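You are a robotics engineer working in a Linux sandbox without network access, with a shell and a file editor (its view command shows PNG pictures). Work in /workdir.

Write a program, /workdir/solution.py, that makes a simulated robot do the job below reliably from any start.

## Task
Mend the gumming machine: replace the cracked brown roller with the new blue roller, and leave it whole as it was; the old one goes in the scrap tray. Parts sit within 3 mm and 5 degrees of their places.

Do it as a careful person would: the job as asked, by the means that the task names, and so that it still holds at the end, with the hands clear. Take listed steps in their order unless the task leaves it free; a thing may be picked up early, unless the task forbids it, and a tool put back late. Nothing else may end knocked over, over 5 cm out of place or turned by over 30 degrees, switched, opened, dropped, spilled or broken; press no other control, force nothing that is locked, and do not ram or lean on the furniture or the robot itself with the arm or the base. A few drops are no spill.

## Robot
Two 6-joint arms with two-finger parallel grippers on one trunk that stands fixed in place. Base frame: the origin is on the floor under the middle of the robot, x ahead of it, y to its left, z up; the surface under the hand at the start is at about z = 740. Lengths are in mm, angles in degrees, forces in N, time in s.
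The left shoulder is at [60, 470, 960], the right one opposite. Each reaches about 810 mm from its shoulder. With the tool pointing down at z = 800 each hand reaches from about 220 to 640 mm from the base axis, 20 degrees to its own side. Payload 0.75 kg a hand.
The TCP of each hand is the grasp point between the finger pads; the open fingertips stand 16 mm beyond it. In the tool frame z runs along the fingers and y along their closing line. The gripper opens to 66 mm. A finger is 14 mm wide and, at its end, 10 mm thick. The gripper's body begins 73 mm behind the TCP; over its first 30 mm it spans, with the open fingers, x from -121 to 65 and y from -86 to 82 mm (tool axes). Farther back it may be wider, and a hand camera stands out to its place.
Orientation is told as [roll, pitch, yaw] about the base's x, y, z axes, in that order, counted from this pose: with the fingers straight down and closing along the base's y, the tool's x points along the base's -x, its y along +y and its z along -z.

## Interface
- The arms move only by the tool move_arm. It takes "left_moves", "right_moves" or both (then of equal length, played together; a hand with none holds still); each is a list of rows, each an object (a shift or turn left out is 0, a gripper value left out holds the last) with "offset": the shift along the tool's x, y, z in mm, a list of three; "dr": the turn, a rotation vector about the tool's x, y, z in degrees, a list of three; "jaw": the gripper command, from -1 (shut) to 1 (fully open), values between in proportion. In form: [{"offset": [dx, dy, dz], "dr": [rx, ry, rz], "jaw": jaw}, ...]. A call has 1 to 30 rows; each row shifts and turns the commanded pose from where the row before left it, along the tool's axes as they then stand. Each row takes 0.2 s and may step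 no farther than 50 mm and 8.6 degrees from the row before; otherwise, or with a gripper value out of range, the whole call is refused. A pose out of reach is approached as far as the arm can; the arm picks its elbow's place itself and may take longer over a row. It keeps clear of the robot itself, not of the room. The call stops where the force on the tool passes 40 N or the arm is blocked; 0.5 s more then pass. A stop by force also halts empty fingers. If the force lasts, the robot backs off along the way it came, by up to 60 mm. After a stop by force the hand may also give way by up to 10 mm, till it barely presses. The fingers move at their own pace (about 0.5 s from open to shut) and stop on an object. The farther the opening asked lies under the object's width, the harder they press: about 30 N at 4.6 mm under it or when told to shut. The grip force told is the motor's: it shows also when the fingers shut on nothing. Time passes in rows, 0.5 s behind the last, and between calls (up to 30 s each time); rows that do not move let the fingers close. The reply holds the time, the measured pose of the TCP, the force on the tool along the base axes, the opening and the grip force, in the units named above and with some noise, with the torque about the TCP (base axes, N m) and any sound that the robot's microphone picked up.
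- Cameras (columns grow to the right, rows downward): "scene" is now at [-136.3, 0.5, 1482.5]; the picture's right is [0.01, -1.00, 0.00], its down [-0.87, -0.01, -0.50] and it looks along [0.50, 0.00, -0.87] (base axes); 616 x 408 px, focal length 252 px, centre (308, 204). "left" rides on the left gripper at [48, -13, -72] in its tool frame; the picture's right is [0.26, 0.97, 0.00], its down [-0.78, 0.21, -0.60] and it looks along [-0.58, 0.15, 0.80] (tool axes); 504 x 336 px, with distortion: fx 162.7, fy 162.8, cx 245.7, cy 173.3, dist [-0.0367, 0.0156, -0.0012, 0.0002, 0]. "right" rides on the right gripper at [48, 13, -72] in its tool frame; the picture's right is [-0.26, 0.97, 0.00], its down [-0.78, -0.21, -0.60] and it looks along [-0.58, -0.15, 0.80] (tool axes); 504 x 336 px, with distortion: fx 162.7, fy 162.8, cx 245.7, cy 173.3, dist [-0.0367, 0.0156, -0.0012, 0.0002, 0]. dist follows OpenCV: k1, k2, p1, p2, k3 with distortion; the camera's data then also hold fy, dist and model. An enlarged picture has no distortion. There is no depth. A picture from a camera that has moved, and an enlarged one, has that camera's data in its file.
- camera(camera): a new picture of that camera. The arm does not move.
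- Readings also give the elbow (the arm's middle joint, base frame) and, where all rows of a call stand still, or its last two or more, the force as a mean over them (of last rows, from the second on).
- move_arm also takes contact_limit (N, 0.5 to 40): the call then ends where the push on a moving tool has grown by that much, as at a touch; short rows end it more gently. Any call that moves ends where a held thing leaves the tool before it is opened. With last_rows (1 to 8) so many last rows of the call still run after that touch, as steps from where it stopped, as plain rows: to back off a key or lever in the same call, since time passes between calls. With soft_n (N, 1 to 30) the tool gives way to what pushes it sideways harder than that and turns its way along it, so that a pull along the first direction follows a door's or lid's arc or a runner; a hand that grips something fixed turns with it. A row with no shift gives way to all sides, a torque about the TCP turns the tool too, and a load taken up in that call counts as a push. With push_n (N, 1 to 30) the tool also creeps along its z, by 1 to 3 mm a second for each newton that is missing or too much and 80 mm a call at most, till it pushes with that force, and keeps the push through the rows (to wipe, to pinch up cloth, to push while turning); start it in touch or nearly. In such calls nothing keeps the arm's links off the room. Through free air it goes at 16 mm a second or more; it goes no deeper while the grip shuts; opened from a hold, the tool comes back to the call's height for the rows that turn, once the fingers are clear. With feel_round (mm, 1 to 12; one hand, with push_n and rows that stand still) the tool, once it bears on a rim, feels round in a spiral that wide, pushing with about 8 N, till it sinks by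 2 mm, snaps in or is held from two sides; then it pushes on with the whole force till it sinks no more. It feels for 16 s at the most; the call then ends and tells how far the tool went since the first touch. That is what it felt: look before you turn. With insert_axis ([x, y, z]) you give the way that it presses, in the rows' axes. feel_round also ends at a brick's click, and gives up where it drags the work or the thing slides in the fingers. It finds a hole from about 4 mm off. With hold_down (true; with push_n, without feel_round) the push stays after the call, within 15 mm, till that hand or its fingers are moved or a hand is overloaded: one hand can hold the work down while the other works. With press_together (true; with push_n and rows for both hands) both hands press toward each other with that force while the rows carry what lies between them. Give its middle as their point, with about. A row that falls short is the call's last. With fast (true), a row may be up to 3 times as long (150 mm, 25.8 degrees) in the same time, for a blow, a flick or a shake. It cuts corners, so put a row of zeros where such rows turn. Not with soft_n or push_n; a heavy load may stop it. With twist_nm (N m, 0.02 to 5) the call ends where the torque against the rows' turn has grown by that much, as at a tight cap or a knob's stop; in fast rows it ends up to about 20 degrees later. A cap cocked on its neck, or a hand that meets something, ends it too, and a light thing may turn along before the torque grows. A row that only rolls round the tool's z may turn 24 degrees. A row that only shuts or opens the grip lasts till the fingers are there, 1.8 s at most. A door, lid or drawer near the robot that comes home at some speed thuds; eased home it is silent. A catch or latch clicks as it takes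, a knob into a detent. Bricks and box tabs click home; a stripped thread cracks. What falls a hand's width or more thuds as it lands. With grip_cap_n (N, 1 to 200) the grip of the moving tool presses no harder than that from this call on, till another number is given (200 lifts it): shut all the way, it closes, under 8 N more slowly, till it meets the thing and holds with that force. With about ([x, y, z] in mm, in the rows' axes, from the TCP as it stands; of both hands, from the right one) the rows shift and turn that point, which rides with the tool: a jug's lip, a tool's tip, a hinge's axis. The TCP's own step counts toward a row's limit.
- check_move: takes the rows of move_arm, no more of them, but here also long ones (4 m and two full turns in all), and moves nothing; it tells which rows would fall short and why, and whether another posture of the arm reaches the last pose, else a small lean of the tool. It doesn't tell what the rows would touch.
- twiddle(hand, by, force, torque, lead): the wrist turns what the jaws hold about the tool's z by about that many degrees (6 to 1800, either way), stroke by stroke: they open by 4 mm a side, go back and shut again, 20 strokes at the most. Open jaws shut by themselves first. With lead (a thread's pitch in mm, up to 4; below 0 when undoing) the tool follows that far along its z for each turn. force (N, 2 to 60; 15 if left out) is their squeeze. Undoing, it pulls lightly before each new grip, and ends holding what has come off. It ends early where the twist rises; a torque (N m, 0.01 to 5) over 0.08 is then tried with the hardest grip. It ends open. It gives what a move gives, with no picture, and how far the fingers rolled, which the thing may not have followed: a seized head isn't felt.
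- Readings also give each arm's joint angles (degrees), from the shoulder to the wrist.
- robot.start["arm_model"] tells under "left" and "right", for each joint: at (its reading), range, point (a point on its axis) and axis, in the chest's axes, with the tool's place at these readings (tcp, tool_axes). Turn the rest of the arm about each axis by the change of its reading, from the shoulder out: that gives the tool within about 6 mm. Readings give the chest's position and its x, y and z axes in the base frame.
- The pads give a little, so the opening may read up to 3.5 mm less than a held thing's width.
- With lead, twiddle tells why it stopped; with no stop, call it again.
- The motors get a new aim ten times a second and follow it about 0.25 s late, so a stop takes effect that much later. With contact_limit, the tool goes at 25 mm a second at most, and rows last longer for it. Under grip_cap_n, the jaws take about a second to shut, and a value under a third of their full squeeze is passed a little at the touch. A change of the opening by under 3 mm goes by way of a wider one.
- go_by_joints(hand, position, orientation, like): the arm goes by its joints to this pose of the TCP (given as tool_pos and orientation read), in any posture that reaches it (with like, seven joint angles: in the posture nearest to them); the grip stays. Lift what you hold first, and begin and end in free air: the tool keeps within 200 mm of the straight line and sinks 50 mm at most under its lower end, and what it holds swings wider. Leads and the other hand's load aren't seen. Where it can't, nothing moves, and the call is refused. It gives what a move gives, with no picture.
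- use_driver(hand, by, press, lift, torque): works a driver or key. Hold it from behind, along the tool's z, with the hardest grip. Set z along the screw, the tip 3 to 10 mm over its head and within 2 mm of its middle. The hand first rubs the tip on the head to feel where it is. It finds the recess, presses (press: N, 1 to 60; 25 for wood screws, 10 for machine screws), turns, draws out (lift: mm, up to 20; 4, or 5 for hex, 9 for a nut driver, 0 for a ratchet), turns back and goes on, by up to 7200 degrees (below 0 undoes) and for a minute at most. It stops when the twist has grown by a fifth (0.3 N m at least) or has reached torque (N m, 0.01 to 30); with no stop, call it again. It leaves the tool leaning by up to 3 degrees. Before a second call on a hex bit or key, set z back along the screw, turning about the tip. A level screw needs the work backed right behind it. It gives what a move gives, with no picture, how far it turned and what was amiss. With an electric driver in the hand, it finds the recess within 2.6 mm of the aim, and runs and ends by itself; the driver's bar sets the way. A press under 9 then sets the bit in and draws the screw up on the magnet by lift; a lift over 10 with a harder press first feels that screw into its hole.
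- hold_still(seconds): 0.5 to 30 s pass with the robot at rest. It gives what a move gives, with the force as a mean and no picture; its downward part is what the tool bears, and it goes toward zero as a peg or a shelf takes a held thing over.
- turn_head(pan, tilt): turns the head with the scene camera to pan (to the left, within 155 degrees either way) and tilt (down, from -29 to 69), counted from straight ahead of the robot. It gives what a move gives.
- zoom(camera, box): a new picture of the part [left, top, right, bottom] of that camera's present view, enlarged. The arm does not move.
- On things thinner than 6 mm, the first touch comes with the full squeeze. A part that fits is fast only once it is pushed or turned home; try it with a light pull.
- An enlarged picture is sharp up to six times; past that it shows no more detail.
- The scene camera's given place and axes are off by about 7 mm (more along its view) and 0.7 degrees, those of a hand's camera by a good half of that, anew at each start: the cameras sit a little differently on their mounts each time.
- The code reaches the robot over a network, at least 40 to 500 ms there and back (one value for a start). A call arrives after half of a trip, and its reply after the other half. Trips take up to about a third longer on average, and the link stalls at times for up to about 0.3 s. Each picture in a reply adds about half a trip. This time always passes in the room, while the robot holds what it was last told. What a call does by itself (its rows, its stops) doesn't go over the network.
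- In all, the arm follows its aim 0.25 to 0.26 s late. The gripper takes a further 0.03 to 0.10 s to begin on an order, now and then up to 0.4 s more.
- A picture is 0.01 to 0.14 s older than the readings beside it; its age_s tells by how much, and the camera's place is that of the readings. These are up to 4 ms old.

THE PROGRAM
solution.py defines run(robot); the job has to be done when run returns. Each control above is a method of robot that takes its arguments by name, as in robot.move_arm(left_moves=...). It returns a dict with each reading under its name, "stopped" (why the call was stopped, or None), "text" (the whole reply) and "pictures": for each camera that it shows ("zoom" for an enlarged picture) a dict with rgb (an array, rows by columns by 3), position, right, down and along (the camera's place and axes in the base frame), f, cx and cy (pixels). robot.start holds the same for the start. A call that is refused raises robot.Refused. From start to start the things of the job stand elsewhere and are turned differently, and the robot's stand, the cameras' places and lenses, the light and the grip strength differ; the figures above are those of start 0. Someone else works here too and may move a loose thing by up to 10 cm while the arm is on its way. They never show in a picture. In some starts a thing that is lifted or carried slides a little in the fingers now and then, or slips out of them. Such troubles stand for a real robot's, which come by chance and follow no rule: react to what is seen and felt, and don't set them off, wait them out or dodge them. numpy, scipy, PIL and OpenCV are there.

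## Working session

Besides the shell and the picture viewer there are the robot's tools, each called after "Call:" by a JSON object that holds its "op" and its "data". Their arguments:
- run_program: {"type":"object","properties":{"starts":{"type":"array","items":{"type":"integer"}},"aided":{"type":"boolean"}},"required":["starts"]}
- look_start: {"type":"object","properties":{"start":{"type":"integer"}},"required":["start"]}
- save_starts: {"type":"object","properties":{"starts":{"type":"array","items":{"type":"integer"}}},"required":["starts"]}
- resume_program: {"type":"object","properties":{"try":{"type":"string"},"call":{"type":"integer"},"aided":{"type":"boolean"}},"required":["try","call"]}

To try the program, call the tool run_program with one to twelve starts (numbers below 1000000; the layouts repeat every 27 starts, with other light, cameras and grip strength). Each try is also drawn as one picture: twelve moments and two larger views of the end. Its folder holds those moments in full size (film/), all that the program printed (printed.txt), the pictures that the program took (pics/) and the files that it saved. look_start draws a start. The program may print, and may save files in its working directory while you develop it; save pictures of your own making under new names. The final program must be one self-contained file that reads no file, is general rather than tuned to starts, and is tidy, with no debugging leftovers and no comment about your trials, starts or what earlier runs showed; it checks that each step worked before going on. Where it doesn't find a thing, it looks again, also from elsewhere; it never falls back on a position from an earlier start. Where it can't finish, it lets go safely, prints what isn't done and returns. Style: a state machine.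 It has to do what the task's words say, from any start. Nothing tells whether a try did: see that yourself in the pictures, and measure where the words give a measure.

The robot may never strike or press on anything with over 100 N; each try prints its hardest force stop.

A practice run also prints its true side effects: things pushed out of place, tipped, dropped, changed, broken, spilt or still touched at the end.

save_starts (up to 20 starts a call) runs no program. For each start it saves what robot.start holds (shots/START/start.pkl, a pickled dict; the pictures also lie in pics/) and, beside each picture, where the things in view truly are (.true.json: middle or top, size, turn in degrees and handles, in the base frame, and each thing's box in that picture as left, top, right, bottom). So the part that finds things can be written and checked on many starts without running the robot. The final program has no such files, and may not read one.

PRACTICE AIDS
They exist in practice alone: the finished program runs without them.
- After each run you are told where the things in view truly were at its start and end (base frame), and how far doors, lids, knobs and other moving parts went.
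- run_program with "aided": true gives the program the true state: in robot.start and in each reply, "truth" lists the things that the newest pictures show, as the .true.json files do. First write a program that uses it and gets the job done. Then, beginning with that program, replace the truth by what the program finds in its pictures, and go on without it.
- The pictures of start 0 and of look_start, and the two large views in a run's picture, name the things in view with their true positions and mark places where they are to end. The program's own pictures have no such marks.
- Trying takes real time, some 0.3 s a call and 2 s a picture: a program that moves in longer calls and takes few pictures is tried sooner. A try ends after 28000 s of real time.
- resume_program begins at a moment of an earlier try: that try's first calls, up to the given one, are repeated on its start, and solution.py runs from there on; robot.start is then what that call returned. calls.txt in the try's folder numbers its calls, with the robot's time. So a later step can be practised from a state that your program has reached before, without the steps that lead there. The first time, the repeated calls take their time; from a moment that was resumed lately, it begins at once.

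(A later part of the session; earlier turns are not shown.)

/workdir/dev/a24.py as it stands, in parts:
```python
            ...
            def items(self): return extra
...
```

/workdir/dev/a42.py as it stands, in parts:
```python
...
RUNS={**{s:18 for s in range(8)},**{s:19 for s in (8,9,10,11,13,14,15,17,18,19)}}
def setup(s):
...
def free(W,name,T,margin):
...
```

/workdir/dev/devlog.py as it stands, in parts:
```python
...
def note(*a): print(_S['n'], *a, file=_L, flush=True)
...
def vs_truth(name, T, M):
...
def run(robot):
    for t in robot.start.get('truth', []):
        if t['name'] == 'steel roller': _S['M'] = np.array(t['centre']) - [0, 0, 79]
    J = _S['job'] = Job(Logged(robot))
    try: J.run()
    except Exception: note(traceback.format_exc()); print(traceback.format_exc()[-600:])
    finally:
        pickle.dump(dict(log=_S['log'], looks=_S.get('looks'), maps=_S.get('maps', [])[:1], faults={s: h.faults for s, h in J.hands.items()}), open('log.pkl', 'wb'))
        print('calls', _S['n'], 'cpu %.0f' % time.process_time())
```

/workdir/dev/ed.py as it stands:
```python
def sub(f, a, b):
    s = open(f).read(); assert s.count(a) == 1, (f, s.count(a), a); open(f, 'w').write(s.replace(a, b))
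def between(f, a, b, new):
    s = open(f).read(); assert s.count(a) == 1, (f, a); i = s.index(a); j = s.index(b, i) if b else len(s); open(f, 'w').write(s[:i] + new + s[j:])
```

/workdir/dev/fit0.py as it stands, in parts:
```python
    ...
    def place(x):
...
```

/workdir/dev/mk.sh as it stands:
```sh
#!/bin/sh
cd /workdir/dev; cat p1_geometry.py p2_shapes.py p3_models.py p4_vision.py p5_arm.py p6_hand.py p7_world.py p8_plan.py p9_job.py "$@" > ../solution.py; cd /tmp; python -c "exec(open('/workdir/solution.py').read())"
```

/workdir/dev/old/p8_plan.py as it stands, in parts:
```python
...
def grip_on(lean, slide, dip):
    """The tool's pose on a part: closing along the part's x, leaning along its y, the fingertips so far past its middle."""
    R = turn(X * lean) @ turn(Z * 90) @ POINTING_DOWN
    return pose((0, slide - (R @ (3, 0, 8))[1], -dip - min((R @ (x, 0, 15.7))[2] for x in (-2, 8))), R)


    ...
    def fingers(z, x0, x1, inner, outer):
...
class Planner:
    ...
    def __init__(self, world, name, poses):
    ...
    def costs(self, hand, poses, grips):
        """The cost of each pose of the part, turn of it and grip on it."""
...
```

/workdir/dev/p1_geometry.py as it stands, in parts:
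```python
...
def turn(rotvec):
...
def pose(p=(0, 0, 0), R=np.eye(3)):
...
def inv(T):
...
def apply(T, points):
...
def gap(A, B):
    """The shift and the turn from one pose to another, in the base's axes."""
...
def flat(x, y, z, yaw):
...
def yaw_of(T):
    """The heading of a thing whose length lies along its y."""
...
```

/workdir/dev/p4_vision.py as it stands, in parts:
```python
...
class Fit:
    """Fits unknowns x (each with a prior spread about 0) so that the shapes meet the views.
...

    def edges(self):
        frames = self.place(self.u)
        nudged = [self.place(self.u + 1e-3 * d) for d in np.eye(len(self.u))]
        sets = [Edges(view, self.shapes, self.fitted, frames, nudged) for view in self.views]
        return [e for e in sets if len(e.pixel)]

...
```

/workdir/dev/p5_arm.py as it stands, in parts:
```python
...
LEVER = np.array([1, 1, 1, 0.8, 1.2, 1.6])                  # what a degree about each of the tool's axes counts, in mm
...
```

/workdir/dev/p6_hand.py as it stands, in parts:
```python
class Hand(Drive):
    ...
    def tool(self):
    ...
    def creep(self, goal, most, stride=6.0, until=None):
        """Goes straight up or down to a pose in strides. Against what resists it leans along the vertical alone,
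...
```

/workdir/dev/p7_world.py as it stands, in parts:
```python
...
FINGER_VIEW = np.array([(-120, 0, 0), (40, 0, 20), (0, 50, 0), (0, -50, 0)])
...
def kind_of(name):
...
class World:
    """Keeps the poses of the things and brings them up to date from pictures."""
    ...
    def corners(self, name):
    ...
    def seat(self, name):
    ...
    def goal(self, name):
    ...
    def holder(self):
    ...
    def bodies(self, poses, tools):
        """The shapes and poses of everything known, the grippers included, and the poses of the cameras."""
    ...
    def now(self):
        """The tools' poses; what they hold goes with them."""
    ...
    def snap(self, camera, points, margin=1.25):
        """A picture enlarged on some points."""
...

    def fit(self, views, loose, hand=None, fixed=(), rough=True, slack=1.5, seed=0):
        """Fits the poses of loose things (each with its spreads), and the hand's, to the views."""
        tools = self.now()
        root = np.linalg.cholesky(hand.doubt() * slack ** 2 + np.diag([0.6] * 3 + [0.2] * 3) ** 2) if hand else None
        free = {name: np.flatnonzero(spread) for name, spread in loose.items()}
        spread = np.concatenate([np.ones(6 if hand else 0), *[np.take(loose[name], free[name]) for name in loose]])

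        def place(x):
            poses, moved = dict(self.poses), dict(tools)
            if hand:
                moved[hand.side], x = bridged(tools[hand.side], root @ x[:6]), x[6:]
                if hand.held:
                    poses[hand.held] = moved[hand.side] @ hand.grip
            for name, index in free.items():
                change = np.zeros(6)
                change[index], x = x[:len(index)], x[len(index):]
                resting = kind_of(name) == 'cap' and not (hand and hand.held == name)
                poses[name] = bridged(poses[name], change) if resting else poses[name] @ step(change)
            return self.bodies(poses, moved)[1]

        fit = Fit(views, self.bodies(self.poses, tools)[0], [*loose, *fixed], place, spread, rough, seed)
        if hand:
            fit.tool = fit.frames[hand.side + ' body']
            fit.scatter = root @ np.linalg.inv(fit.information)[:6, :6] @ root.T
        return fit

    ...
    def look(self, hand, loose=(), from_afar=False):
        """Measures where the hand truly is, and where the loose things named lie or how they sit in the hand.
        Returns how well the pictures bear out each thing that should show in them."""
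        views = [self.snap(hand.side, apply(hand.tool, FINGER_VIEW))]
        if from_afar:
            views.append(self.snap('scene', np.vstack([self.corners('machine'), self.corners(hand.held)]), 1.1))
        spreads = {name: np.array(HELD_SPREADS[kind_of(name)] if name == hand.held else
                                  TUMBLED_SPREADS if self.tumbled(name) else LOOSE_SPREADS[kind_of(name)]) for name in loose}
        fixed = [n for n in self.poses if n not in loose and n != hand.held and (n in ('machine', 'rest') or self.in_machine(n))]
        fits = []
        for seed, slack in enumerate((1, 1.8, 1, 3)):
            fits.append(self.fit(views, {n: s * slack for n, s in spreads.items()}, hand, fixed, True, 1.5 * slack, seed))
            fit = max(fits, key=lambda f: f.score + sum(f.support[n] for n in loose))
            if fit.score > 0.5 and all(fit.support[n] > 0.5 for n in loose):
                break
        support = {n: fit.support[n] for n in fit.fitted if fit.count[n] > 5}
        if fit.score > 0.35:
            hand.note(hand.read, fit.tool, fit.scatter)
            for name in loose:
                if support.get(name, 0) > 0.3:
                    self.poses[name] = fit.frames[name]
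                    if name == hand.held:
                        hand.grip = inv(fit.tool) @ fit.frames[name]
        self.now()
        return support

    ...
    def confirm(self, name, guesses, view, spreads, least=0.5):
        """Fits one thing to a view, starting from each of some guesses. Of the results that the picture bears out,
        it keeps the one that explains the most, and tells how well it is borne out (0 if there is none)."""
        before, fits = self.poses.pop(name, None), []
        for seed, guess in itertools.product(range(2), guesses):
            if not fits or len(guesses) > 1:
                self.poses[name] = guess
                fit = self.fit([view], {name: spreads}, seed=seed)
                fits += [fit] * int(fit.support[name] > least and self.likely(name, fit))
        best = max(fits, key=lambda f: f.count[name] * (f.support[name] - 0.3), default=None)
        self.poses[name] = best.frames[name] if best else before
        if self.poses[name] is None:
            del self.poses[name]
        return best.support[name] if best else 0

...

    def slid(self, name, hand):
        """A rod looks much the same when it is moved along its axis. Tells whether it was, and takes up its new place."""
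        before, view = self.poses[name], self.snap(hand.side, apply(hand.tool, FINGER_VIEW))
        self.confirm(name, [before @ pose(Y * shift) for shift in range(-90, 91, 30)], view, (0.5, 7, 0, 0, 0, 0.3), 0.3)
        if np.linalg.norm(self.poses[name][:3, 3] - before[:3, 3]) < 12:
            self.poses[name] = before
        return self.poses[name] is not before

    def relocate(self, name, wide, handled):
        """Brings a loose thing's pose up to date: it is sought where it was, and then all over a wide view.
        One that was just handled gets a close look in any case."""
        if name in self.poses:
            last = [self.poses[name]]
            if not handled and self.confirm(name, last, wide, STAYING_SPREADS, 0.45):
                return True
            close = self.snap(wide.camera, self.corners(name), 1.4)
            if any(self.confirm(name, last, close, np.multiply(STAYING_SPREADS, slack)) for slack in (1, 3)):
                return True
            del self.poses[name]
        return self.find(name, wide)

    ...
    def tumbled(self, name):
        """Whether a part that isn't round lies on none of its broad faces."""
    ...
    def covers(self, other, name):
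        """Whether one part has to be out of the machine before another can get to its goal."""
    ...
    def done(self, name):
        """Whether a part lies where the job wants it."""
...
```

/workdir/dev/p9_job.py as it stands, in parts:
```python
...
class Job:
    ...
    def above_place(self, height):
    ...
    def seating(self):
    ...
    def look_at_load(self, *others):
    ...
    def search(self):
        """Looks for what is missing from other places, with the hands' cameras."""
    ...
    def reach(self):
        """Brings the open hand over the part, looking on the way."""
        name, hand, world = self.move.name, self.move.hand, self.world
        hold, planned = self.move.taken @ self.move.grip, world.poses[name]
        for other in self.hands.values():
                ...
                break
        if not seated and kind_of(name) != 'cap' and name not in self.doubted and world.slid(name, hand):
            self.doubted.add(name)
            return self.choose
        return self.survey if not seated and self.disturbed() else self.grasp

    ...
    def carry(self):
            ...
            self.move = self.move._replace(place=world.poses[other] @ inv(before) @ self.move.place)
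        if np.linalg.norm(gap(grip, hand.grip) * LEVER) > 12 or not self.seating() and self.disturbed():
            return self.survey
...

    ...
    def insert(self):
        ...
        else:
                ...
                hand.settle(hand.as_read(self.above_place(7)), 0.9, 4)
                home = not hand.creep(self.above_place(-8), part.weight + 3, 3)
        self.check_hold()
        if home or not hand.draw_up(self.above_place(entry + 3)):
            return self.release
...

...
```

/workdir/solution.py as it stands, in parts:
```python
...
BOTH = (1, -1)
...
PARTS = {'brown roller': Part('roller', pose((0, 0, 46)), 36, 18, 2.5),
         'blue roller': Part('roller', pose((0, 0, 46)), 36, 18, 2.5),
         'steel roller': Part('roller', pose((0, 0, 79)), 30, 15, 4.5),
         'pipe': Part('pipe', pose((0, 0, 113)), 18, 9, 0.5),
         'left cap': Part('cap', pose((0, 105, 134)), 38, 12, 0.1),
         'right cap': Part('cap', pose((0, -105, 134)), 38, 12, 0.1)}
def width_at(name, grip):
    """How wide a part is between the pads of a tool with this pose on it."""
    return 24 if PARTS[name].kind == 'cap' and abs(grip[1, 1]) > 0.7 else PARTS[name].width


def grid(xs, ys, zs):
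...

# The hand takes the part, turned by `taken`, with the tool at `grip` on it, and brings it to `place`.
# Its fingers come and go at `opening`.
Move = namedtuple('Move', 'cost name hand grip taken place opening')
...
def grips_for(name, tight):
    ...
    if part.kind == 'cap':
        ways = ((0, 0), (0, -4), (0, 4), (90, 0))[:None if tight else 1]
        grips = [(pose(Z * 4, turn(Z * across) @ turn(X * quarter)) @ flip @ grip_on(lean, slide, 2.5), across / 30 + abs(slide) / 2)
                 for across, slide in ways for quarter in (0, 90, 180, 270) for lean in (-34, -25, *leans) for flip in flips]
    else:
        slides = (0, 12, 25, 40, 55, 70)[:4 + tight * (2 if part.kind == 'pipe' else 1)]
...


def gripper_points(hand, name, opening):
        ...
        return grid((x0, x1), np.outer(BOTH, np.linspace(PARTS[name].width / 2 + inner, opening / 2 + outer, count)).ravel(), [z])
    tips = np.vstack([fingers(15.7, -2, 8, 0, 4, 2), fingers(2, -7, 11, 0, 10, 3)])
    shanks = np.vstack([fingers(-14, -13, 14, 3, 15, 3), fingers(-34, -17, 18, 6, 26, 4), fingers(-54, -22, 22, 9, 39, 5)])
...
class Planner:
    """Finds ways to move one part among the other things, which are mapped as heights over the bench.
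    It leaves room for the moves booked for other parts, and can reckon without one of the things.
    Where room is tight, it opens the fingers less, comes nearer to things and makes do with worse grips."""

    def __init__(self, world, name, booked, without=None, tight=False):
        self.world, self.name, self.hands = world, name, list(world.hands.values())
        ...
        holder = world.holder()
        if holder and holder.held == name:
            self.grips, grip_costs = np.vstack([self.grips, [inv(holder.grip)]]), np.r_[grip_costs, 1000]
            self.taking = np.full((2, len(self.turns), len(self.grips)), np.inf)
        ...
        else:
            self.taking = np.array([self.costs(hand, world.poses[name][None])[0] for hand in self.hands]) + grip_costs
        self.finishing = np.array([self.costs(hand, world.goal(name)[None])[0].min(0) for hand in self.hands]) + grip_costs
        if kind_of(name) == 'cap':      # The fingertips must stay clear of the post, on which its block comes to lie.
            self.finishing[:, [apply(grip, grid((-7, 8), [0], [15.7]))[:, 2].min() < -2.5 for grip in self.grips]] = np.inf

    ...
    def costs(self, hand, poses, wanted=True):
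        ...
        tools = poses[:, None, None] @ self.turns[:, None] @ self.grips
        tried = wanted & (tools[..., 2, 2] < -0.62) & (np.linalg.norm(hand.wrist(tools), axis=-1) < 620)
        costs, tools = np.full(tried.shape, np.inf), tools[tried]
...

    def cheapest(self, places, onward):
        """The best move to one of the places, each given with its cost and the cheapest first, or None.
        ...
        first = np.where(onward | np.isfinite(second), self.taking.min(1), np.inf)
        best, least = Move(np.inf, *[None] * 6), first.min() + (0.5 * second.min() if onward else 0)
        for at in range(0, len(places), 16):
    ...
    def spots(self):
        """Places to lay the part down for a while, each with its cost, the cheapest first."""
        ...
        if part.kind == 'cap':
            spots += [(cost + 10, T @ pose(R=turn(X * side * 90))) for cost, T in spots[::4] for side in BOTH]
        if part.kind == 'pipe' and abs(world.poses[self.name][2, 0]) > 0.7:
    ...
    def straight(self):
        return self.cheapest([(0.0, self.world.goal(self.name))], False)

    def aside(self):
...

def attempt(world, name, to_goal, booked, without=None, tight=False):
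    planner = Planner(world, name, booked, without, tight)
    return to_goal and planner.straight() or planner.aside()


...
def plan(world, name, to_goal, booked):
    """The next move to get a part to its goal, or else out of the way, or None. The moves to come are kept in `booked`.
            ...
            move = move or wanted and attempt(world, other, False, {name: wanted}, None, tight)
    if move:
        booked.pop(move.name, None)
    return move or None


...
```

```bash
cd /workdir/dev; ls ../runs/021_start41 | wc -l; awk '$1>=398 && $1<=467' ../runs/021_start41/log.txt | grep -vE "nudge|  pose (?!pipe)" | cut -c1-250 | grep -vE "pose (brown|blue|steel|tray|rest|right)" | head -75
```

```text
280
398   fit [204] tray sc 0.69 tra0.71/62 x [ 0.  -0.1  0. ] err[-0.3  0.9  0.1] 0.3s
398   fit [205] rest sc 0.74 res0.75/139 x [-0.4  0.1  0. ] err[ -0.6   1.5 -10.   -0.3] 0.4s
398   fit [206] pipe sc 0.78 pip0.80/60 x [ 0. -0. -0.] err[-0.8  0.   0.  -0.5] 0.3s
398   fit [207] left cap sc 0.55 lef0.63/15 x [-0. -0. -0.] err[ -0.2   1.5   0.  -10.9] tilt 90/90 0.2s
398   fit [208] right cap sc 0.63 rig0.72/13 x [ 0. -0. -0.] err[-1.1  0.1  0.  -0.6] 0.2s
398   pose pipe [-137.8   32.     9. ] -0.3 err[-0.8  0.   0.  -0.5]
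398   pose left cap [-80.2  71.5  12. ] 26.2 err[ -0.2   1.5   0.  -10.9] tilt 90/90
398 CHOOSE 
398  move pipe right cost 2.4 take [-137.9   20.7   19.8   89.7    0.1   16. ] put [ -0.  -11.3 123.8  90.2   0.   16. ] 0.1s
398 REACH ('pipe', 'right')
400   fit [209] machine sc 0.77 ste0.87/49 mac0.72/74 res0.79/118 blu0.68/23 x [ 0.1 -0.3  0.1  0.2  0.2 -0.1]  0.9s
404   fit [210] pipe sc 0.83 blu0.89/15 res0.81/133 pip0.92/73 ste0.00/7 mac0.86/45 x [-0.2 -0.2  0.2  0.1  0.1 -0.1  0.  -0.4 -0.4 -0.1 -0. ] err[-0.8 -0.4 -0.4 -0.5] 0.9s
406   fit [211] pipe sc 0.81 mac0.93/36 res0.76/126 blu0.03/6 pip0.92/79 x [-0.1 -0.2 -0.1  0.1 -0.   0.1  0.3 -0.4 -0.  -0.1 -0. ] err[-0.6 -0.8 -0.4 -0.5] 0.8s
407   fit [212] pipe sc 0.46 pip0.47/63 x [ 0.1  6.4 -0.1] err[ -1.2 -84.4  -0.2  -0.5] 0.2s
407   fit [213] pipe sc 0.53 pip0.55/71 x [ 0.2  4.  -0. ] err[ -0.9 -56.7  -0.3  -0.5] 0.2s
407   fit [214] pipe sc 0.68 pip0.70/77 x [ 0.2  7.1 -0. ] err[ -0.6 -23.7  -0.4  -0.5] 0.2s
407   fit [215] pipe sc 0.74 pip0.76/78 x [ 0.2 15.8 -0. ] err[-0.2 15.  -0.5 -0.5] 0.2s
407   fit [216] pipe sc 0.67 pip0.69/77 x [ 0.2  5.2 -0. ] err[-0.1 34.4 -0.5 -0.5] 0.2s
407   fit [217] pipe sc 0.51 pip0.52/94 x [ 0.2 -1.9  0. ] err[ 0.1 57.3 -0.6 -0.5] 0.3s
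407   fit [218] pipe sc 0.46 pip0.47/101 x [  0.2 -25.7   0. ] err[ 0.2 63.5 -0.6 -0.5] 0.3s
407   fit [219] pipe sc 0.46 pip0.47/63 x [ 0.1  6.4 -0.1] err[ -1.2 -84.4  -0.2  -0.5] 0.2s
407   fit [220] pipe sc 0.54 pip0.55/71 x [ 0.2  6.  -0. ] err[ -0.9 -54.8  -0.3  -0.5] 0.2s
407   fit [221] pipe sc 0.68 pip0.70/76 x [ 0.2  7.1 -0. ] err[ -0.6 -23.7  -0.4  -0.5] 0.2s
407   fit [222] pipe sc 0.74 pip0.76/78 x [ 0.2 15.8 -0. ] err[-0.2 15.  -0.5 -0.5] 0.2s
407   fit [223] pipe sc 0.67 pip0.69/77 x [ 0.2  5.2 -0. ] err[-0.1 34.4 -0.5 -0.5] 0.2s
407   fit [224] pipe sc 0.51 pip0.52/94 x [ 0.2 -2.   0. ] err[ 0.1 57.2 -0.6 -0.5] 0.3s
407   fit [225] pipe sc 0.42 pip0.43/102 x [  0.2 -12.3   0.1] err[ 0.3 76.9 -0.6 -0.4] 0.3s
407 CHOOSE 
407  move pipe right cost 2.8 take [-137.3   35.7   19.4   89.7    0.1   15.9] put [ -0.  -11.3 123.8  90.2   0.   16. ] 0.2s
407 REACH ('pipe', 'right')
409   fit [226] machine sc 0.78 ste0.83/46 mac0.79/99 res0.78/116 blu0.68/21 x [-0.   0.2  0.1 -0.   0.1  0.1]  0.8s
411   fit [227] pipe sc 0.77 blu0.77/14 res0.84/132 pip0.69/71 ste0.00/7 mac0.90/35 x [-0.4 -0.3 -0.   0.  -0.  -0.1 -0.4  4.4  0.3  0.2  0. ] err[-0.6 19.3 -0.2 -0.5] 0.9s
413   fit [228] pipe sc 0.74 mac0.89/33 res0.74/133 blu0.06/6 pip0.74/77 x [-0.1 -0.1 -0.2  0.1  0.1 -0.   0.1 -0.   0.  -0.  -0. ] err[-0.5 19.3 -0.1 -0.5] 0.8s
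414   fit [229] tray sc 0.57 tra0.59/58 x [-0.3  0.  -0.1] err[-0.4  0.6  0.1] 0.1s
414   fit [230] rest sc 0.74 res0.75/139 x [-0.  0. -0.] err[ -0.6   1.5 -10.   -0.3] 0.2s
414   fit [231] left cap sc 0.37 lef0.46/8 x [ 0.   0.1 -0. ] err[ -0.1   1.6   0.  -10.9] tilt 90/90 0.1s
414   fit [232] right cap sc 0.00 rig0.00/4 x [0. 0. 0.] err[-1.1  0.1  0.  -0.6] 0.1s
414 SURVEY 
417   fit [233] tray sc 0.69 tra0.71/62 x [-0.  -0.1  0. ] err[-0.2  0.8  0.2] 0.3s
417   fit [234] rest sc 0.74 res0.76/139 x [-0. -0.  0.] err[ -0.6   1.5 -10.   -0.3] 0.5s
417   fit [235] pipe sc 0.52 pip0.54/60 x [-0.  -0.1  0. ] err[-0.6 19.2 -0.1 -0.4] 0.3s
417   fit [236] left cap sc 0.55 lef0.63/15 x [ 0.  0. -0.] err[ -0.1   1.5   0.  -11. ] tilt 90/90 0.2s
417   fit [237] right cap sc 0.63 rig0.72/13 x [-0.  0. -0.] err[-1.1  0.1  0.  -0.6] 0.2s
417   pose pipe [-137.6   51.2    8.9] -0.3 err[-0.6 19.2 -0.1 -0.4]
417   pose left cap [-80.1  71.5  12. ] 26.2 err[ -0.1   1.5   0.  -11. ] tilt 90/90
417 CHOOSE 
417  move pipe right cost 2.5 take [-137.7   39.9   19.7   89.7    0.1   16.1] put [ -0.  -11.3 123.8  90.2   0.   16. ] 0.1s
417 REACH ('pipe', 'right')
419   fit [238] machine sc 0.80 ste0.83/43 mac0.80/112 res0.81/113 blu0.72/20 x [ 0.1  0.1  0.1 -0.   0.  -0. ]  0.8s
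423   fit [239] pipe sc 0.76 blu0.74/12 res0.83/130 pip0.65/74 ste0.00/5 mac0.88/36 x [-0.1 -0.   0.2  0.1 -0.  -0.1 -0.1  0.9 -0.   0.  -0. ] err[-0.6 20.1 -0.1 -0.4] 0.9s
425   fit [240] pipe sc 0.74 mac0.91/31 res0.77/128 blu0.15/6 pip0.71/80 x [ 0.  -0.1 -0.1  0.  -0.1  0.   0.1 -0.5 -0.  -0.1 -0. ] err[-0.5 19.6 -0.1 -0.5] 0.9s
426   fit [241] tray sc 0.57 tra0.59/59 x [-0.3  0.1 -0.2] err[-0.4  0.6 -0. ] 0.1s
426   fit [242] rest sc 0.74 res0.75/139 x [-0.  0. -0.] err[ -0.6   1.5 -10.   -0.3] 0.2s
426   fit [243] left cap sc 0.35 lef0.45/6 x [-0.1  0.2 -0. ] err[ -0.2   1.7   0.  -11. ] tilt 90/90 0.1s
426 GRASP ('pipe', 'right')
431     creep [-136.    40.4   21.1] miss [ 1.5 -0.1  1.3 -0.4 -0.6 -0.3] F [0.6 0.3 3.2] lift 0.0 op 38.0
432     creep [-136.2   40.1   19.4] miss [ 1.4 -0.4 -0.4 -0.3 -0.6 -0.3] F [-0.4  0.6  1.4] lift -0.4 op 38.0
433 LIFT ('pipe', 'right')
434     creep [-138.8   49.6   10. ] miss [-1.1 -2.  -4.7 -0.5  0.4  0.3] F [ 3.3  8.3 -4.2] lift 0.5 op 16.9
435     creep [-138.1   50.9   13.6] miss [-0.5 -0.8 -2.5 -0.1  0.3 -0.2] F [ 2.6  3.3 -3.7] lift 2.1 op 16.9
436     creep [-137.2   53.    21.5] miss [ 0.5  1.2  1.8  0.5 -0.   0.1] F [ 5.3  8.5 -3.4] lift 2.9 op 16.9
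437 CARRY ('pipe', 'right')
441   fit [244, 245] pipe sc 0.72 blu0.90/74 res0.72/24 pip0.52/212 ste0.79/116 mac0.79/362 x [ 0.1 -0.4 -0.3  0.4 -0.1 -0.   0.1 -2.   0.7 -0.   0.1  0. ] err[-0.2 17.   0.   0.5] tilt 0/1 2.0s
441 ALIGN ('pipe', 'right')
444   fit [246, 247] pipe sc 0.75 blu0.90/74 res0.66/16 pip0.51/204 ste0.85/115 mac0.83/340 bra0.00/4 x [ 0.3  0.1 -0.1  0.3  0.2  0.   0.1 -0.6 -0.3 -0.2  0.  -0.1] err[ 0.4 16.7 -0.4  0.1] tilt 0/1 1.9s
444 INSERT ('pipe', 'right')
445     creep [  0.7   0.2 138.8] miss [ 0.7  0.2  0.1 -0.1  0.1  0. ] F [3.7 4.3 3. ] lift 0.5 op 16.9
446     creep [  0.4  -0.  135.4] miss [ 0.4  0.  -0.5 -0.1  0.1 -0.1] F [5.9 4.3 3.6] lift 0.6 op 16.9
447     creep [  0.1  -0.3 133.9] miss [ 0.1 -0.3 -0.1 -0.1  0.1 -0. ] F [5.9 5.  3.2] lift 0.9 op 16.9
448     creep [ -0.6  -0.4 124.3] miss [-0.5 -0.4 -3.6  0.1 -0.1  0.2] F [7.3 6.1 2.1] lift 0.5 op 16.9
449     creep [  0.   -0.5 120.7] miss [ 0.  -0.5  0.7  0.2 -0.4  0. ] F [7.3 4.8 2.9] lift 2.2 op 16.9
454     creep [ -0.2   1.  119.1] miss [-0.2  0.8  2.5  0.8 -0.6 -0.3] F [2.7 3.  5.5] lift 0.5 op 16.9
455     creep [  0.1   1.3 119.1] miss [ 0.1  1.   2.9  0.9 -0.8 -0.3] F [ 4.8  3.8 10.2] lift -0.4 op 16.9
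456     creep [  0.2   1.6 119.1] miss [ 0.2  1.3  3.   1.  -1.  -0.3] F [ 3.3  3.2 11.1] lift -1.4 op 16.9
457     creep [  0.1   1.5 119.2] miss [ 0.1  1.2  2.9  1.1 -1.3 -0.3] F [6.8 5.5 9. ] lift -2.5 op 16.9grep: warning: ? at start of expression
```

```bash
cd /workdir/dev; ls -d ../runs/*/pics | wc -l; find ../runs -name "*.png" | wc -l; ls ../shots | wc -l; python - <<'E'
import re,glob,collections,numpy as np
out=collections.defaultdict(list)
for f in sorted(glob.glob('/workdir/runs/0[12][0189]_start*/log.txt')):
    if int(f.split('/')[-2][:3])<18: continue
    st=None;z=None
    for l in open(f):
        m=re.match(r"\d+ ([A-Z]+) \('([a-z ]+)'",l)
        if m and m[1] not in('HEARD',):
            if st=='INSERT' and m[1]=='RELEASE' and z is not None: out[m[2]].append((round(z-{'blue roller':46,'steel roller':79,'pipe':113}.get(m[2],134),1),f.split('/')[-2]))
            st=m[1]
        m=re.search(r'creep \[(.*?)\]',l)
        if m: z=float(m[1].split()[2])
for k,v in out.items():
    v.sort(); print(k,len(v),np.percentile([a for a,b in v],[0,10,50,90]),v[-4:])
E
cat > a49.py <<'E'
exec(open('a42.py').read().split("if __name__")[0])
def at(run,s,n,turns={}):
    RUNS[s]=run; W=setup(s); M=W.poses['machine']
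    for line in open(f'/workdir/runs/{run:03d}_start{s}/log.txt'):
        m=re.match(r'(\d+)   pose ([a-z ]+) \[(.*?)\] (\S+)',line)
        if m and int(m[1])==n: W.poses[m[2]]=flat(*apply(M,np.array(m[3].split(),float)),float(m[4]))
    for k,R in turns.items(): W.poses[k]=W.poses[k]@pose(R=turn(R))
    return W
def desc(W,m):
    M=inv(W.poses['machine']); d=lambda T: np.r_[(M@T)[:3,3],yaw_of(T),np.degrees(np.arcsin((M@T)[:2,2]))]
    return m and '%s %s %.1f op %d take %s put %s up %s'%(m.name,m.hand.side,m.cost,m.opening,d(W.poses[m.name]@m.taken@m.grip),d(m.place@m.grip),m.place[2,:3])
if __name__=='__main__':
  for run,s,n,R in ((21,40,451,X*180),(21,41,463,X*90),(21,41,463,X*-90)):
    W=at(run,s,n,{'left cap':R})
    for tight in (False,True):
        P=Planner(W,'left cap',{},None,tight); print(s,R,tight,P.taking.min((1,2)),np.isfinite(P.taking).sum((1,2)),P.finishing.min(1),len(P.spots()),desc(W,P.straight()),desc(W,P.aside()))
    print({k:(inv(W.poses['machine'])@T)[:3,3] for k,T in W.poses.items()})
E
python a49.py
```

```text
1
80
20
blue roller 33 [-0.7  -0.36  0.3   1.4 ] [(1.4, '021_start34'), (3.2, '018_start5'), (3.9, '020_start43'), (5.2, '020_start33')]
steel roller 32 [-1.2  -0.89 -0.3   0.19] [(0.2, '021_start32'), (0.3, '019_start9'), (0.3, '021_start34'), (0.4, '019_start11')]
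pipe 32 [-0.7 -0.3  0.2  0.8] [(0.8, '020_start39'), (0.9, '020_start28'), (1.4, '021_start37'), (6.2, '021_start41')]
left cap 27 [-1.5  -1.04  0.1   1.28] [(1.2, '018_start6'), (1.4, '018_start1'), (1.4, '018_start2'), (2.9, '018_start7')]
right cap 24 [-1.  -0.6 -0.1  1. ] [(1.0, '018_start1'), (1.0, '020_start39'), (1.3, '018_start3'), (3.8, '018_start5')]
40 [180.   0.   0.] False [0.6 inf] [22  0] [0.5 0.5] 328 None None
40 [180.   0.   0.] True [0.6 inf] [72  0] [0.5 0.5] 328 None None
{'machine': array([0., 0., 0.]), 'brown roller': array([  -1.5, -277.2,   22. ]), 'steel roller': array([ 0. ,  1.2, 79. ]), 'pipe': array([  0. ,  -0.3, 113. ]), 'left cap': array([-168. ,  390.6,   12. ]), 'right cap': array([-89.3,  61.4,  12. ]), 'tray': array([   4.4, -289.1,    0. ]), 'rest': array([-40.6, 254.9,   0. ]), 'blue roller': array([-0. , -1.2, 46. ])}
41 [90.  0.  0.] False [inf inf] [0 0] [0. 2.] 0 None None
41 [90.  0.  0.] True [inf inf] [0 0] [0. 2.] 0 None None
{'machine': array([0., 0., 0.]), 'brown roller': array([ -19.5, -249.4,   22. ]), 'steel roller': array([ 0.,  0., 79.]), 'pipe': array([  0. ,   1.5, 113. ]), 'left cap': array([-80.1,  71.5,  12. ]), 'right cap': array([  -9.1, -357.9,   12. ]), 'tray': array([ -20.2, -250.1,    0. ]), 'rest': array([-22.6, 298.5,   0. ]), 'blue roller': array([-0. , -0.5, 46. ])}
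41 [-90.  -0.  -0.] False [inf inf] [0 0] [0. 2.] 0 None None
41 [-90.  -0.  -0.] True [inf inf] [0 0] [0. 2.] 0 None None
{'machine': array([0., 0., 0.]), 'brown roller': array([ -19.5, -249.4,   22. ]), 'steel roller': array([ 0.,  0., 79.]), 'pipe': array([  0. ,   1.5, 113. ]), 'left cap': array([-80.1,  71.5,  12. ]), 'right cap': array([  -9.1, -357.9,   12. ]), 'tray': array([ -20.2, -250.1,    0. ]), 'rest': array([-22.6, 298.5,   0. ]), 'blue roller': array([-0. , -0.5, 46. ])}
```

```bash
cd /workdir/dev; python - <<'E'
from ed import *
sub('p8_plan.py','''        ways = ((0, 0), (0, -4), (0, 4), (90, 0))[:None if tight else 1]
        grips = [(pose(Z * 4, turn(Z * across) @ turn(X * quarter)) @ flip @ grip_on(lean, slide, 2.5), across / 30 + abs(slide) / 2)
                 for across, slide in ways for quarter in (0, 90, 180, 270) for lean in (-34, -25, *leans) for flip in flips]
''','''        ways = [(pose(Z * 4), 0, 0), (pose(Z * 4), -4, 2), (pose(Z * 4), 4, 2), (pose(Z * 4, turn(Z * 90)), 0, 3), (pose(R=turn(Y * 90)), 0, 3)]
        grips = [(way @ pose(R=turn(X * quarter)) @ flip @ grip_on(lean, slide, 2.5), cost) for way, slide, cost in ways[:None if tight else 1]
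                 for quarter in (0, 90, 180, 270) for lean in (-34, -25, *leans, *(-38, 52) * tight) for flip in flips]
''')
sub('p8_plan.py',"(tools[..., 2, 2] < -0.62)","(tools[..., 2, 2] < -0.6)")
sub('p3_models.py',"abs(grip[1, 1]) > 0.7 else","abs(grip[0, 1]) < 0.7 else")
sub('p8_plan.py','''    def __init__(self, world, name, booked, without=None, tight=False):''','''    def __init__(self, world, name, booked, without=None, tight=False, start=None):''')
sub('p8_plan.py','''    It leaves room for the moves booked for other parts, and can reckon without one of the things.
''','''    It leaves room for the moves booked for other parts, and can reckon without one of the things, or from another start.
''')
sub('p8_plan.py',"        if holder and holder.held == name:\n","        if holder and holder.held == name and start is None:\n")
sub('p8_plan.py',"""            self.taking = np.array([self.costs(hand, world.poses[name][None])[0] for hand in self.hands]) + grip_costs
""","""            start = world.poses[name] if start is None else start
            self.taking = np.array([self.costs(hand, start[None])[0] for hand in self.hands]) + grip_costs
""")
between('p8_plan.py','    def cheapest(self, places, onward):','        best, least =','''    def cheapest(self, places, onward=False, wanted=True):
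        """The best move with a wanted grip to one of the places, each given with its cost and the cheapest first, or None.
        With onward, the place must allow for a second move to the part's goal."""
        first, second = np.where(wanted, self.taking.min(1), np.inf), self.finishing
''')
sub('p8_plan.py',"self.cheapest([(0.0, self.world.goal(self.name))], False)","self.cheapest([(0.0, self.world.goal(self.name))], False, np.isfinite(self.finishing))")
sub('p8_plan.py','''turn(X * side * 90))) for cost, T in spots[::4] for side in BOTH]''','''turn(X * tilt))) for cost, T in spots[::4] for tilt in (90, -90, 180)]''')
sub('p8_plan.py','''def attempt(world, name, to_goal, booked, without=None, tight=False):
    planner = Planner(world, name, booked, without, tight)
    return to_goal and planner.straight() or planner.aside()
''','''def attempt(world, name, to_goal, booked, without=None, tight=False, start=None):
    planner = Planner(world, name, booked, without, tight, start)
    return to_goal and planner.straight() or planner.aside()


def detour(world, name):
    """A move after which a part lies so that two more can bring it to its goal, or None."""
    planner, alike = Planner(world, name, {}, None, True), defaultdict(list)
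    for cost, T in planner.spots():
        alike[tuple(T[:3, :3].round(1).flat)].append((cost, T))
    moves = sorted(filter(None, map(planner.cheapest, alike.values())), key=lambda move: move.cost)
    return next((move for move in moves if attempt(world, name, True, {}, None, True, move.place)), None)
''')
sub('p8_plan.py','''    if move:
        booked.pop(move.name, None)
    return move or None
''','''    move = move or detour(world, name)
    if move:
        booked.pop(move.name, None)
    return move
''')
E
cat > a50.py <<'E'
# Monte Carlo: a part is dropped somewhere on the bench
exec(open('a42.py').read().split("if __name__")[0])
def drop(s,seed,name):
    rng=np.random.default_rng([s,seed,7]); W=setup(s); M=W.poses['machine']
    W.poses['brown roller']=W.goal('brown roller'); W.poses['blue roller']=W.seat('blue roller')
    if name=='left cap': pass
    for _ in range(200):
        foot,R=[(12,X*0),(12,X*90),(12,X*90),(12,X*180),(12,X*58),(19,Y*90)][rng.integers(6)] if kind_of(name)=='cap' else (PARTS[name].foot,X*0)
        yaw=rng.uniform(-180,180) if kind_of(name)=='cap' else rng.normal(0,30)
        T=M@flat(rng.uniform(-200,70),rng.uniform(-300,330),foot,yaw)@pose(R=turn(R))
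        if free(W,name,T,0): break
    W.poses[name]=T; out=['%s at %s yaw %.0f'%(R,(inv(M)@T)[:2,3].round(),yaw)]
    if name!='left cap':
        for o in PARTS:
            if W.covers(o,name): W.poses[o]=M@flat(500,0,10,0)
    for k in range(6):
        if W.done(name): return out,W,True
        m=plan(W,name,not W.tumbled(name),{})
        if not m: out.append('FAIL'); return out,W,False
        out.append('%s%s:%.0f>%s'%(m.hand.side[0].upper(),'*'*(m.opening<PARTS[m.name].width+15),m.cost,'%.0f'%np.degrees(np.arccos(np.clip(m.place[2,2],-1,1))))); W.poses[m.name]=m.place
    out.append('LOOP'); return out,W,False
if __name__=='__main__':
    seed=int(sys.argv[1])
    for s in map(int,sys.argv[2:]):
        t=time.time(); out,W,ok=drop(s,seed,'left cap'); print(s,seed,' '.join(out),'%.0fs'%(time.time()-t),flush=True)
E
cat > a51.py <<'E'
exec(open('a49.py').read().split("if __name__=='__main__':\n  for")[0])
for run,s,n,R in ((21,40,451,X*180),(21,41,463,X*90),(21,41,463,X*-90)):
    W=at(run,s,n,{'left cap':R}); t=time.time()
    for k in range(5):
        m=plan(W,'left cap',True,{}); print(s,desc(W,m),'%.0fs'%(time.time()-t),flush=True)
        if not m: break
        W.poses[m.name]=m.place
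        if W.done('left cap'): break
E
python a51.py
```

```text
40 right cap right 2.0 op 47 take [-90.7  61.4  31.1   0.   30.    0.2] put [ -10.  -181.4   31.1   90.    -0.2   30. ] up [0. 0. 1.] 3s
40 left cap left 23.8 op 47 take [-164.7  401.4   19.1   72.4  -10.5  -36. ] put [-113.9  363.6   23.3 -150.   -42.8  -23.5] up [0. 1. 0.] 5s
40 left cap left 5.2 op 47 take [-133.2  352.3   23.1 -150.    32.1   18.1] put [  0.  116.1 149.3 -90.3   0.  -52. ] up [0. 0. 1.] 7s
41 left cap left 19.9 op 47 take [ -84.7   69.3   25.1 -153.8   14.3    6.9] put [-104.4   62.6   25.1  150.    13.8   -8. ] up [0. 1. 0.] 1s
41 left cap left 6.0 op 47 take [-107.7   46.8   23.1 -120.    18.    32.2] put [  0.  116.1 149.3 -89.8   0.  -52. ] up [0. 0. 1.] 3s
41 left cap left 19.8 op 47 take [ -84.7   69.3   25.1 -153.8   14.3    6.9] put [-122.6   10.6   25.1 -120.     8.    13.8] up [ 0. -1.  0.] 2s
41 left cap right 5.4 op 47 take [-133.2   22.7   23.1  150.    32.2  -18. ] put [ -0.   93.9 149.3  90.2   0.   52. ] up [0. 0. 1.] 3s
```

```bash
cd /workdir/dev; python - <<'E'
from ed import *
sub('p8_plan.py','''flip @ grip_on(lean, slide, 2.5), cost) for way, slide, cost in ways[:None if tight else 1]
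                 for quarter in (0, 90, 180, 270) for lean in (-34, -25, *leans, *(-38, 52) * tight) for flip in flips]
''','''flip @ grip_on(lean, slide, 2.5), cost + 8 * (lean in steep))
                 for way, slide, cost in ways[:None if tight else 1]
                 for quarter in (0, 90, 180, 270) for lean in (-34, -25, *leans, *steep) for flip in flips]
''')
sub('p8_plan.py','''        ways = [(pose(Z * 4), 0, 0)''','''        steep = (-38, 52) if tight else ()
        ways = [(pose(Z * 4), 0, 0)''')
sub('p8_plan.py','for cost, T in spots[::4] for tilt in','for cost, T in spots[::2] for tilt in')
E
(for k in 1 2; do python a50.py $k 0 1 2 3 4 5 6 7 8; done > /tmp/mc1.txt 2>&1 &) ; for k in 1 2; do python a50.py $k 9 10 11 13 14 15 17 18 19; done; sleep 30; cat /tmp/mc1.txt
```

```text
9 1 [0. 0. 0.] at [-126.   -5.] yaw -89 R:1>0 2s
10 1 [0. 0. 0.] at [  44. -185.] yaw 134 R:15>0 L:0>0 2s
11 1 [58.  0.  0.] at [-82. -62.] yaw 1 FAIL 2s
13 1 [58.  0.  0.] at [-132. -175.] yaw -97 R:4>0 L:1>0 1s
14 1 [0. 0. 0.] at [-162.  234.] yaw 142 L:1>0 0s
15 1 [90.  0.  0.] at [-169.  266.] yaw -143 L*:21>90 L*:12>0 4s
17 1 [90.  0.  0.] at [  41. -185.] yaw 47 FAIL 2s
18 1 [90.  0.  0.] at [-178.  164.] yaw -106 L*:14>0 2s
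19 1 [0. 0. 0.] at [-156.  193.] yaw -59 R:1>0 1s
9 2 [90.  0.  0.] at [-166.  223.] yaw 91 L*:19>90 L*:12>0 4s
10 2 [90.  0.  0.] at [-111.  197.] yaw -179 L*:18>0 2s
11 2 [ 0. 90.  0.] at [  0. 209.] yaw -126 L*:35>180 L*:36>90 L*:13>0 12s
13 2 [90.  0.  0.] at [-77. -23.] yaw 110 R*:22>90 L*:12>0 4s
14 2 [58.  0.  0.] at [-108.  145.] yaw 148 L:4>0 L:1>0 1s
15 2 [58.  0.  0.] at [-23. 161.] yaw 173 L:4>0 L:1>0 1s
17 2 [180.   0.   0.] at [-124.  117.] yaw 41 L*:13>180 L*:35>90 L*:13>0 12s
18 2 [58.  0.  0.] at [-162.  149.] yaw -46 L:3>0 L:0>0 1s
19 2 [0. 0. 0.] at [-112.  -86.] yaw 84 R:2>0 L:1>0 1s
0 1 [90.  0.  0.] at [-165.  235.] yaw 128 L*:14>0 R:2>0 4s
1 1 [ 0. 90.  0.] at [-105.  163.] yaw -142 L*:13>0 2s
2 1 [58.  0.  0.] at [-153.  -34.] yaw 50 R:3>0 L:1>0 1s
3 1 [58.  0.  0.] at [-119.   53.] yaw 112 R*:15>0 L:1>0 3s
4 1 [ 0. 90.  0.] at [-160.  150.] yaw -27 L*:36>90 L*:13>0 3s
5 1 [58.  0.  0.] at [ 65. 186.] yaw 119 FAIL 1s
6 1 [ 0. 90.  0.] at [-101.  115.] yaw -84 L*:24>90 R*:22>90 R*:13>0 6s
7 1 [90.  0.  0.] at [-170. -223.] yaw 66 R*:19>90 L*:12>0 3s
8 1 [58.  0.  0.] at [-170.   31.] yaw -156 L*:18>90 L*:12>0 5s
0 2 [90.  0.  0.] at [-164.  161.] yaw -129 L*:13>90 L*:14>0 R:2>0 8s
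1 2 [90.  0.  0.] at [-130.   -3.] yaw 61 L*:19>90 L*:12>0 5s
2 2 [ 0. 90.  0.] at [-111. -113.] yaw 145 L*:13>0 1s
3 2 [180.   0.   0.] at [-121. -182.] yaw -36 FAIL 8s
4 2 [0. 0. 0.] at [-134. -285.] yaw 69 R:3>0 0s
5 2 [ 0. 90.  0.] at [-167.   89.] yaw 178 L*:13>0 1s
6 2 [90.  0.  0.] at [-28. 155.] yaw 164 L*:17>0 1s
7 2 [58.  0.  0.] at [ -72. -106.] yaw -99 R:3>0 L:1>0 1s
8 2 [0. 0. 0.] at [-182.  283.] yaw 79 L:1>0 1s
```

```bash
cd /workdir/dev; python - <<'E'
from ed import *
sub('p8_plan.py','for lean in (-34, -25, *leans, *steep)','for lean in (-46, -34, -25, *leans, *steep)')
sub('p8_plan.py','-dip - min((R @ (x, 0, 15.7))[2] for x in (-2, 8))), R)','-dip - (FINGER_END @ R[2]).min()), R)')
sub('p8_plan.py','apply(grip, grid((-7, 8), [0], [15.7]))[:, 2].min() < -2.5','apply(grip, FINGER_END)[:, 2].min() < -1.5')
sub('p8_plan.py','fingers(15.7, -2, 8, 0, 4, 2)','fingers(15.7, -7, 8, 0, 4, 2)')
sub('p8_plan.py','''
# The hand takes the part''','''FINGER_END = grid((-7, 8), [0], [15.7])

# The hand takes the part''')
between('p7_world.py','    def slid(','    def relocate(','''    def slid(self, name, view):
        """A rod looks much the same when it is shifted along its axis. Tells whether a view shows that it is, and takes that up."""
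        shapes, frames = self.bodies(self.poses, self.now())
        fits = [Fit([view], shapes, [name], lambda x: {**frames, name: frames[name] @ pose(x + Y * shift)}, (0.5, 2, 0.5), False)
                for shift in sorted(range(-105, 106, 7), key=abs)]
        best = max(fits, key=lambda fit: fit.merit(name))
        shift = (inv(frames[name]) @ best.frames[name])[1, 3]
        if abs(shift) < 6 or best.merit(name) < 1.15 * abs(fits[0].merit(name)) + 3:
            return False
        self.poses[name] = frames[name] @ pose(Y * shift)
        if self.holder():
            self.holder().grip = self.holder().grip @ pose(Y * shift)
        return True

''')
sub('p7_world.py',"best = max(fits, key=lambda f: f.count[name] * (f.support[name] - 0.3), default=None)","best = max(fits, key=lambda fit: fit.merit(name), default=None)")
sub('p4_vision.py','''    def edges(self):
''','''    def merit(self, name):
        """How much of the views a shape explains, less what it claims in vain."""
        return self.count[name] * (self.support[name] - 0.3)

    def edges(self):
''')
sub('p9_job.py','''        if not seated and kind_of(name) != 'cap' and name not in self.doubted and world.slid(name, hand):
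            self.doubted.add(name)
            return self.choose
''','''        if not seated and kind_of(name) != 'cap' and world.slid(name, world.hand_view(hand)):
            return self.choose
''')
sub('p7_world.py','''        views = [self.snap(hand.side, apply(hand.tool, FINGER_VIEW))]
        if from_afar:
            views.append(self.snap('scene', np.vstack([self.corners('machine'), self.corners(hand.held)]), 1.1))
''','''        views = [self.hand_view(hand), self.load_view(hand)] if from_afar else [self.hand_view(hand)]
''')
sub('p7_world.py','''    def fit(self, views, loose''','''    def hand_view(self, hand):
        return self.snap(hand.side, apply(hand.tool, FINGER_VIEW))

    def load_view(self, hand):
        """The scene camera's view of the machine and of what a hand holds over it."""
        self.now()
        return self.snap('scene', np.vstack([self.corners('machine'), self.corners(hand.held)]), 1.1)

    def fit(self, views, loose''')
sub('p9_job.py','''        if np.linalg.norm(gap(grip, hand.grip) * LEVER) > 12 or''','''        if self.seating() and kind_of(name) != 'cap' and world.slid(name, world.load_view(hand)):
            self.look_at_load()
        if np.linalg.norm(gap(grip, hand.grip) * LEVER) > 12 or''')
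sub('p9_job.py','''                home = not hand.creep(self.above_place(-8), part.weight + 3, 3)
''','''                home = not hand.creep(self.above_place(-8), part.weight + 3, 3)
                home &= part.kind == 'roller' or hand.tool[2, 3] < self.above_place(4)[2, 3]
''')
E
cat >> devlog.py <<'E'
_slid = World.slid
def slid(self, name, view):
    Fit.__init__ = _fit_init; T = self.poses[name]
    try: r = _slid(self, name, view)
    finally: Fit.__init__ = _init
    note('SLID' if r else '  not slid', name, (inv(T) @ self.poses[name])[:3, 3], vs_truth(name, self.poses[name], self.poses['machine']))
    _S.setdefault('slids', []).append(dict(_S['looks'][-1], n=_S['n'], pic=_S['pics'] - 1, poses=dict(self.poses, **{name: T}), name=name, camera=view.camera,
        hands={s: copy.deepcopy({k: v for k, v in vars(h).items() if k in 'read opening mount told_mount held grip loads faults sightings'.split()}) for s, h in self.hands.items()}))
    return r
World.slid = slid
E
sed -i "s/looks=_S.get('looks'),/looks=_S.get('looks'), slids=_S.get('slids'),/" devlog.py
(for k in 1 2; do python a50.py $k 0 1 2 3 4 5 6 7 8; done > /tmp/mc1.txt 2>&1 &) ; for k in 1 2; do python a50.py $k 9 10 11 13 14 15 17 18 19; done | grep -v "^[0-9]* . .0. 0. 0"; sleep 20; cat /tmp/mc1.txt | grep -v "^[0-9]* . .0. 0. 0"
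```

```text
11 1 [58.  0.  0.] at [-82. -62.] yaw 1 FAIL 1s
13 1 [58.  0.  0.] at [-132. -175.] yaw -97 R:4>0 L:1>0 1s
15 1 [90.  0.  0.] at [-169.  266.] yaw -143 L:17>90 L:3>0 1s
17 1 [90.  0.  0.] at [  41. -185.] yaw 47 FAIL 1s
18 1 [90.  0.  0.] at [-178.  164.] yaw -106 L:14>90 L:3>0 1s
9 2 [90.  0.  0.] at [-166.  223.] yaw 91 L:14>90 L:3>0 1s
10 2 [90.  0.  0.] at [-111.  197.] yaw -179 L:5>0 0s
11 2 [ 0. 90.  0.] at [  0. 209.] yaw -126 FAIL 8s
13 2 [90.  0.  0.] at [-77. -23.] yaw 110 R*:19>90 L:3>0 2s
14 2 [58.  0.  0.] at [-108.  145.] yaw 148 L:4>0 L:1>0 1s
15 2 [58.  0.  0.] at [-23. 161.] yaw 173 L:4>0 L:1>0 1s
17 2 [180.   0.   0.] at [-124.  117.] yaw 41 L*:13>180 L*:32>90 L:18>90 L:4>0 9s
18 2 [58.  0.  0.] at [-162.  149.] yaw -46 L:3>0 L:0>0 1s
0 1 [90.  0.  0.] at [-165.  235.] yaw 128 L*:15>0 R:2>0 2s
1 1 [ 0. 90.  0.] at [-105.  163.] yaw -142 L*:5>0 1s
2 1 [58.  0.  0.] at [-153.  -34.] yaw 50 R:3>0 L:1>0 1s
3 1 [58.  0.  0.] at [-119.   53.] yaw 112 R:14>90 L:3>0 1s
4 1 [ 0. 90.  0.] at [-160.  150.] yaw -27 L*:33>90 L:4>0 2s
5 1 [58.  0.  0.] at [ 65. 186.] yaw 119 FAIL 1s
6 1 [ 0. 90.  0.] at [-101.  115.] yaw -84 L*:24>90 R*:22>90 R*:12>0 6s
7 1 [90.  0.  0.] at [-170. -223.] yaw 66 R:14>90 L:3>0 1s
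8 1 [58.  0.  0.] at [-170.   31.] yaw -156 L:14>90 L:3>0 1s
0 2 [90.  0.  0.] at [-164.  161.] yaw -129 L*:13>90 L*:13>0 R:2>0 7s
1 2 [90.  0.  0.] at [-130.   -3.] yaw 61 L:14>90 L:3>0 1s
2 2 [ 0. 90.  0.] at [-111. -113.] yaw 145 L*:5>0 1s
3 2 [180.   0.   0.] at [-121. -182.] yaw -36 R*:25>180 L*:35>90 L:3>0 10s
5 2 [ 0. 90.  0.] at [-167.   89.] yaw 178 L*:5>0 1s
6 2 [90.  0.  0.] at [-28. 155.] yaw 164 L:6>0 0s
7 2 [58.  0.  0.] at [ -72. -106.] yaw -99 R:3>0 L:1>0 1s
```

```bash
cd /workdir/dev; ./mk.sh devlog.py inject.py; rm -f ../runs/0{18,19,20}_start*/fit*.jpg; du -sh /workdir
```

```text
662M	/workdir
```

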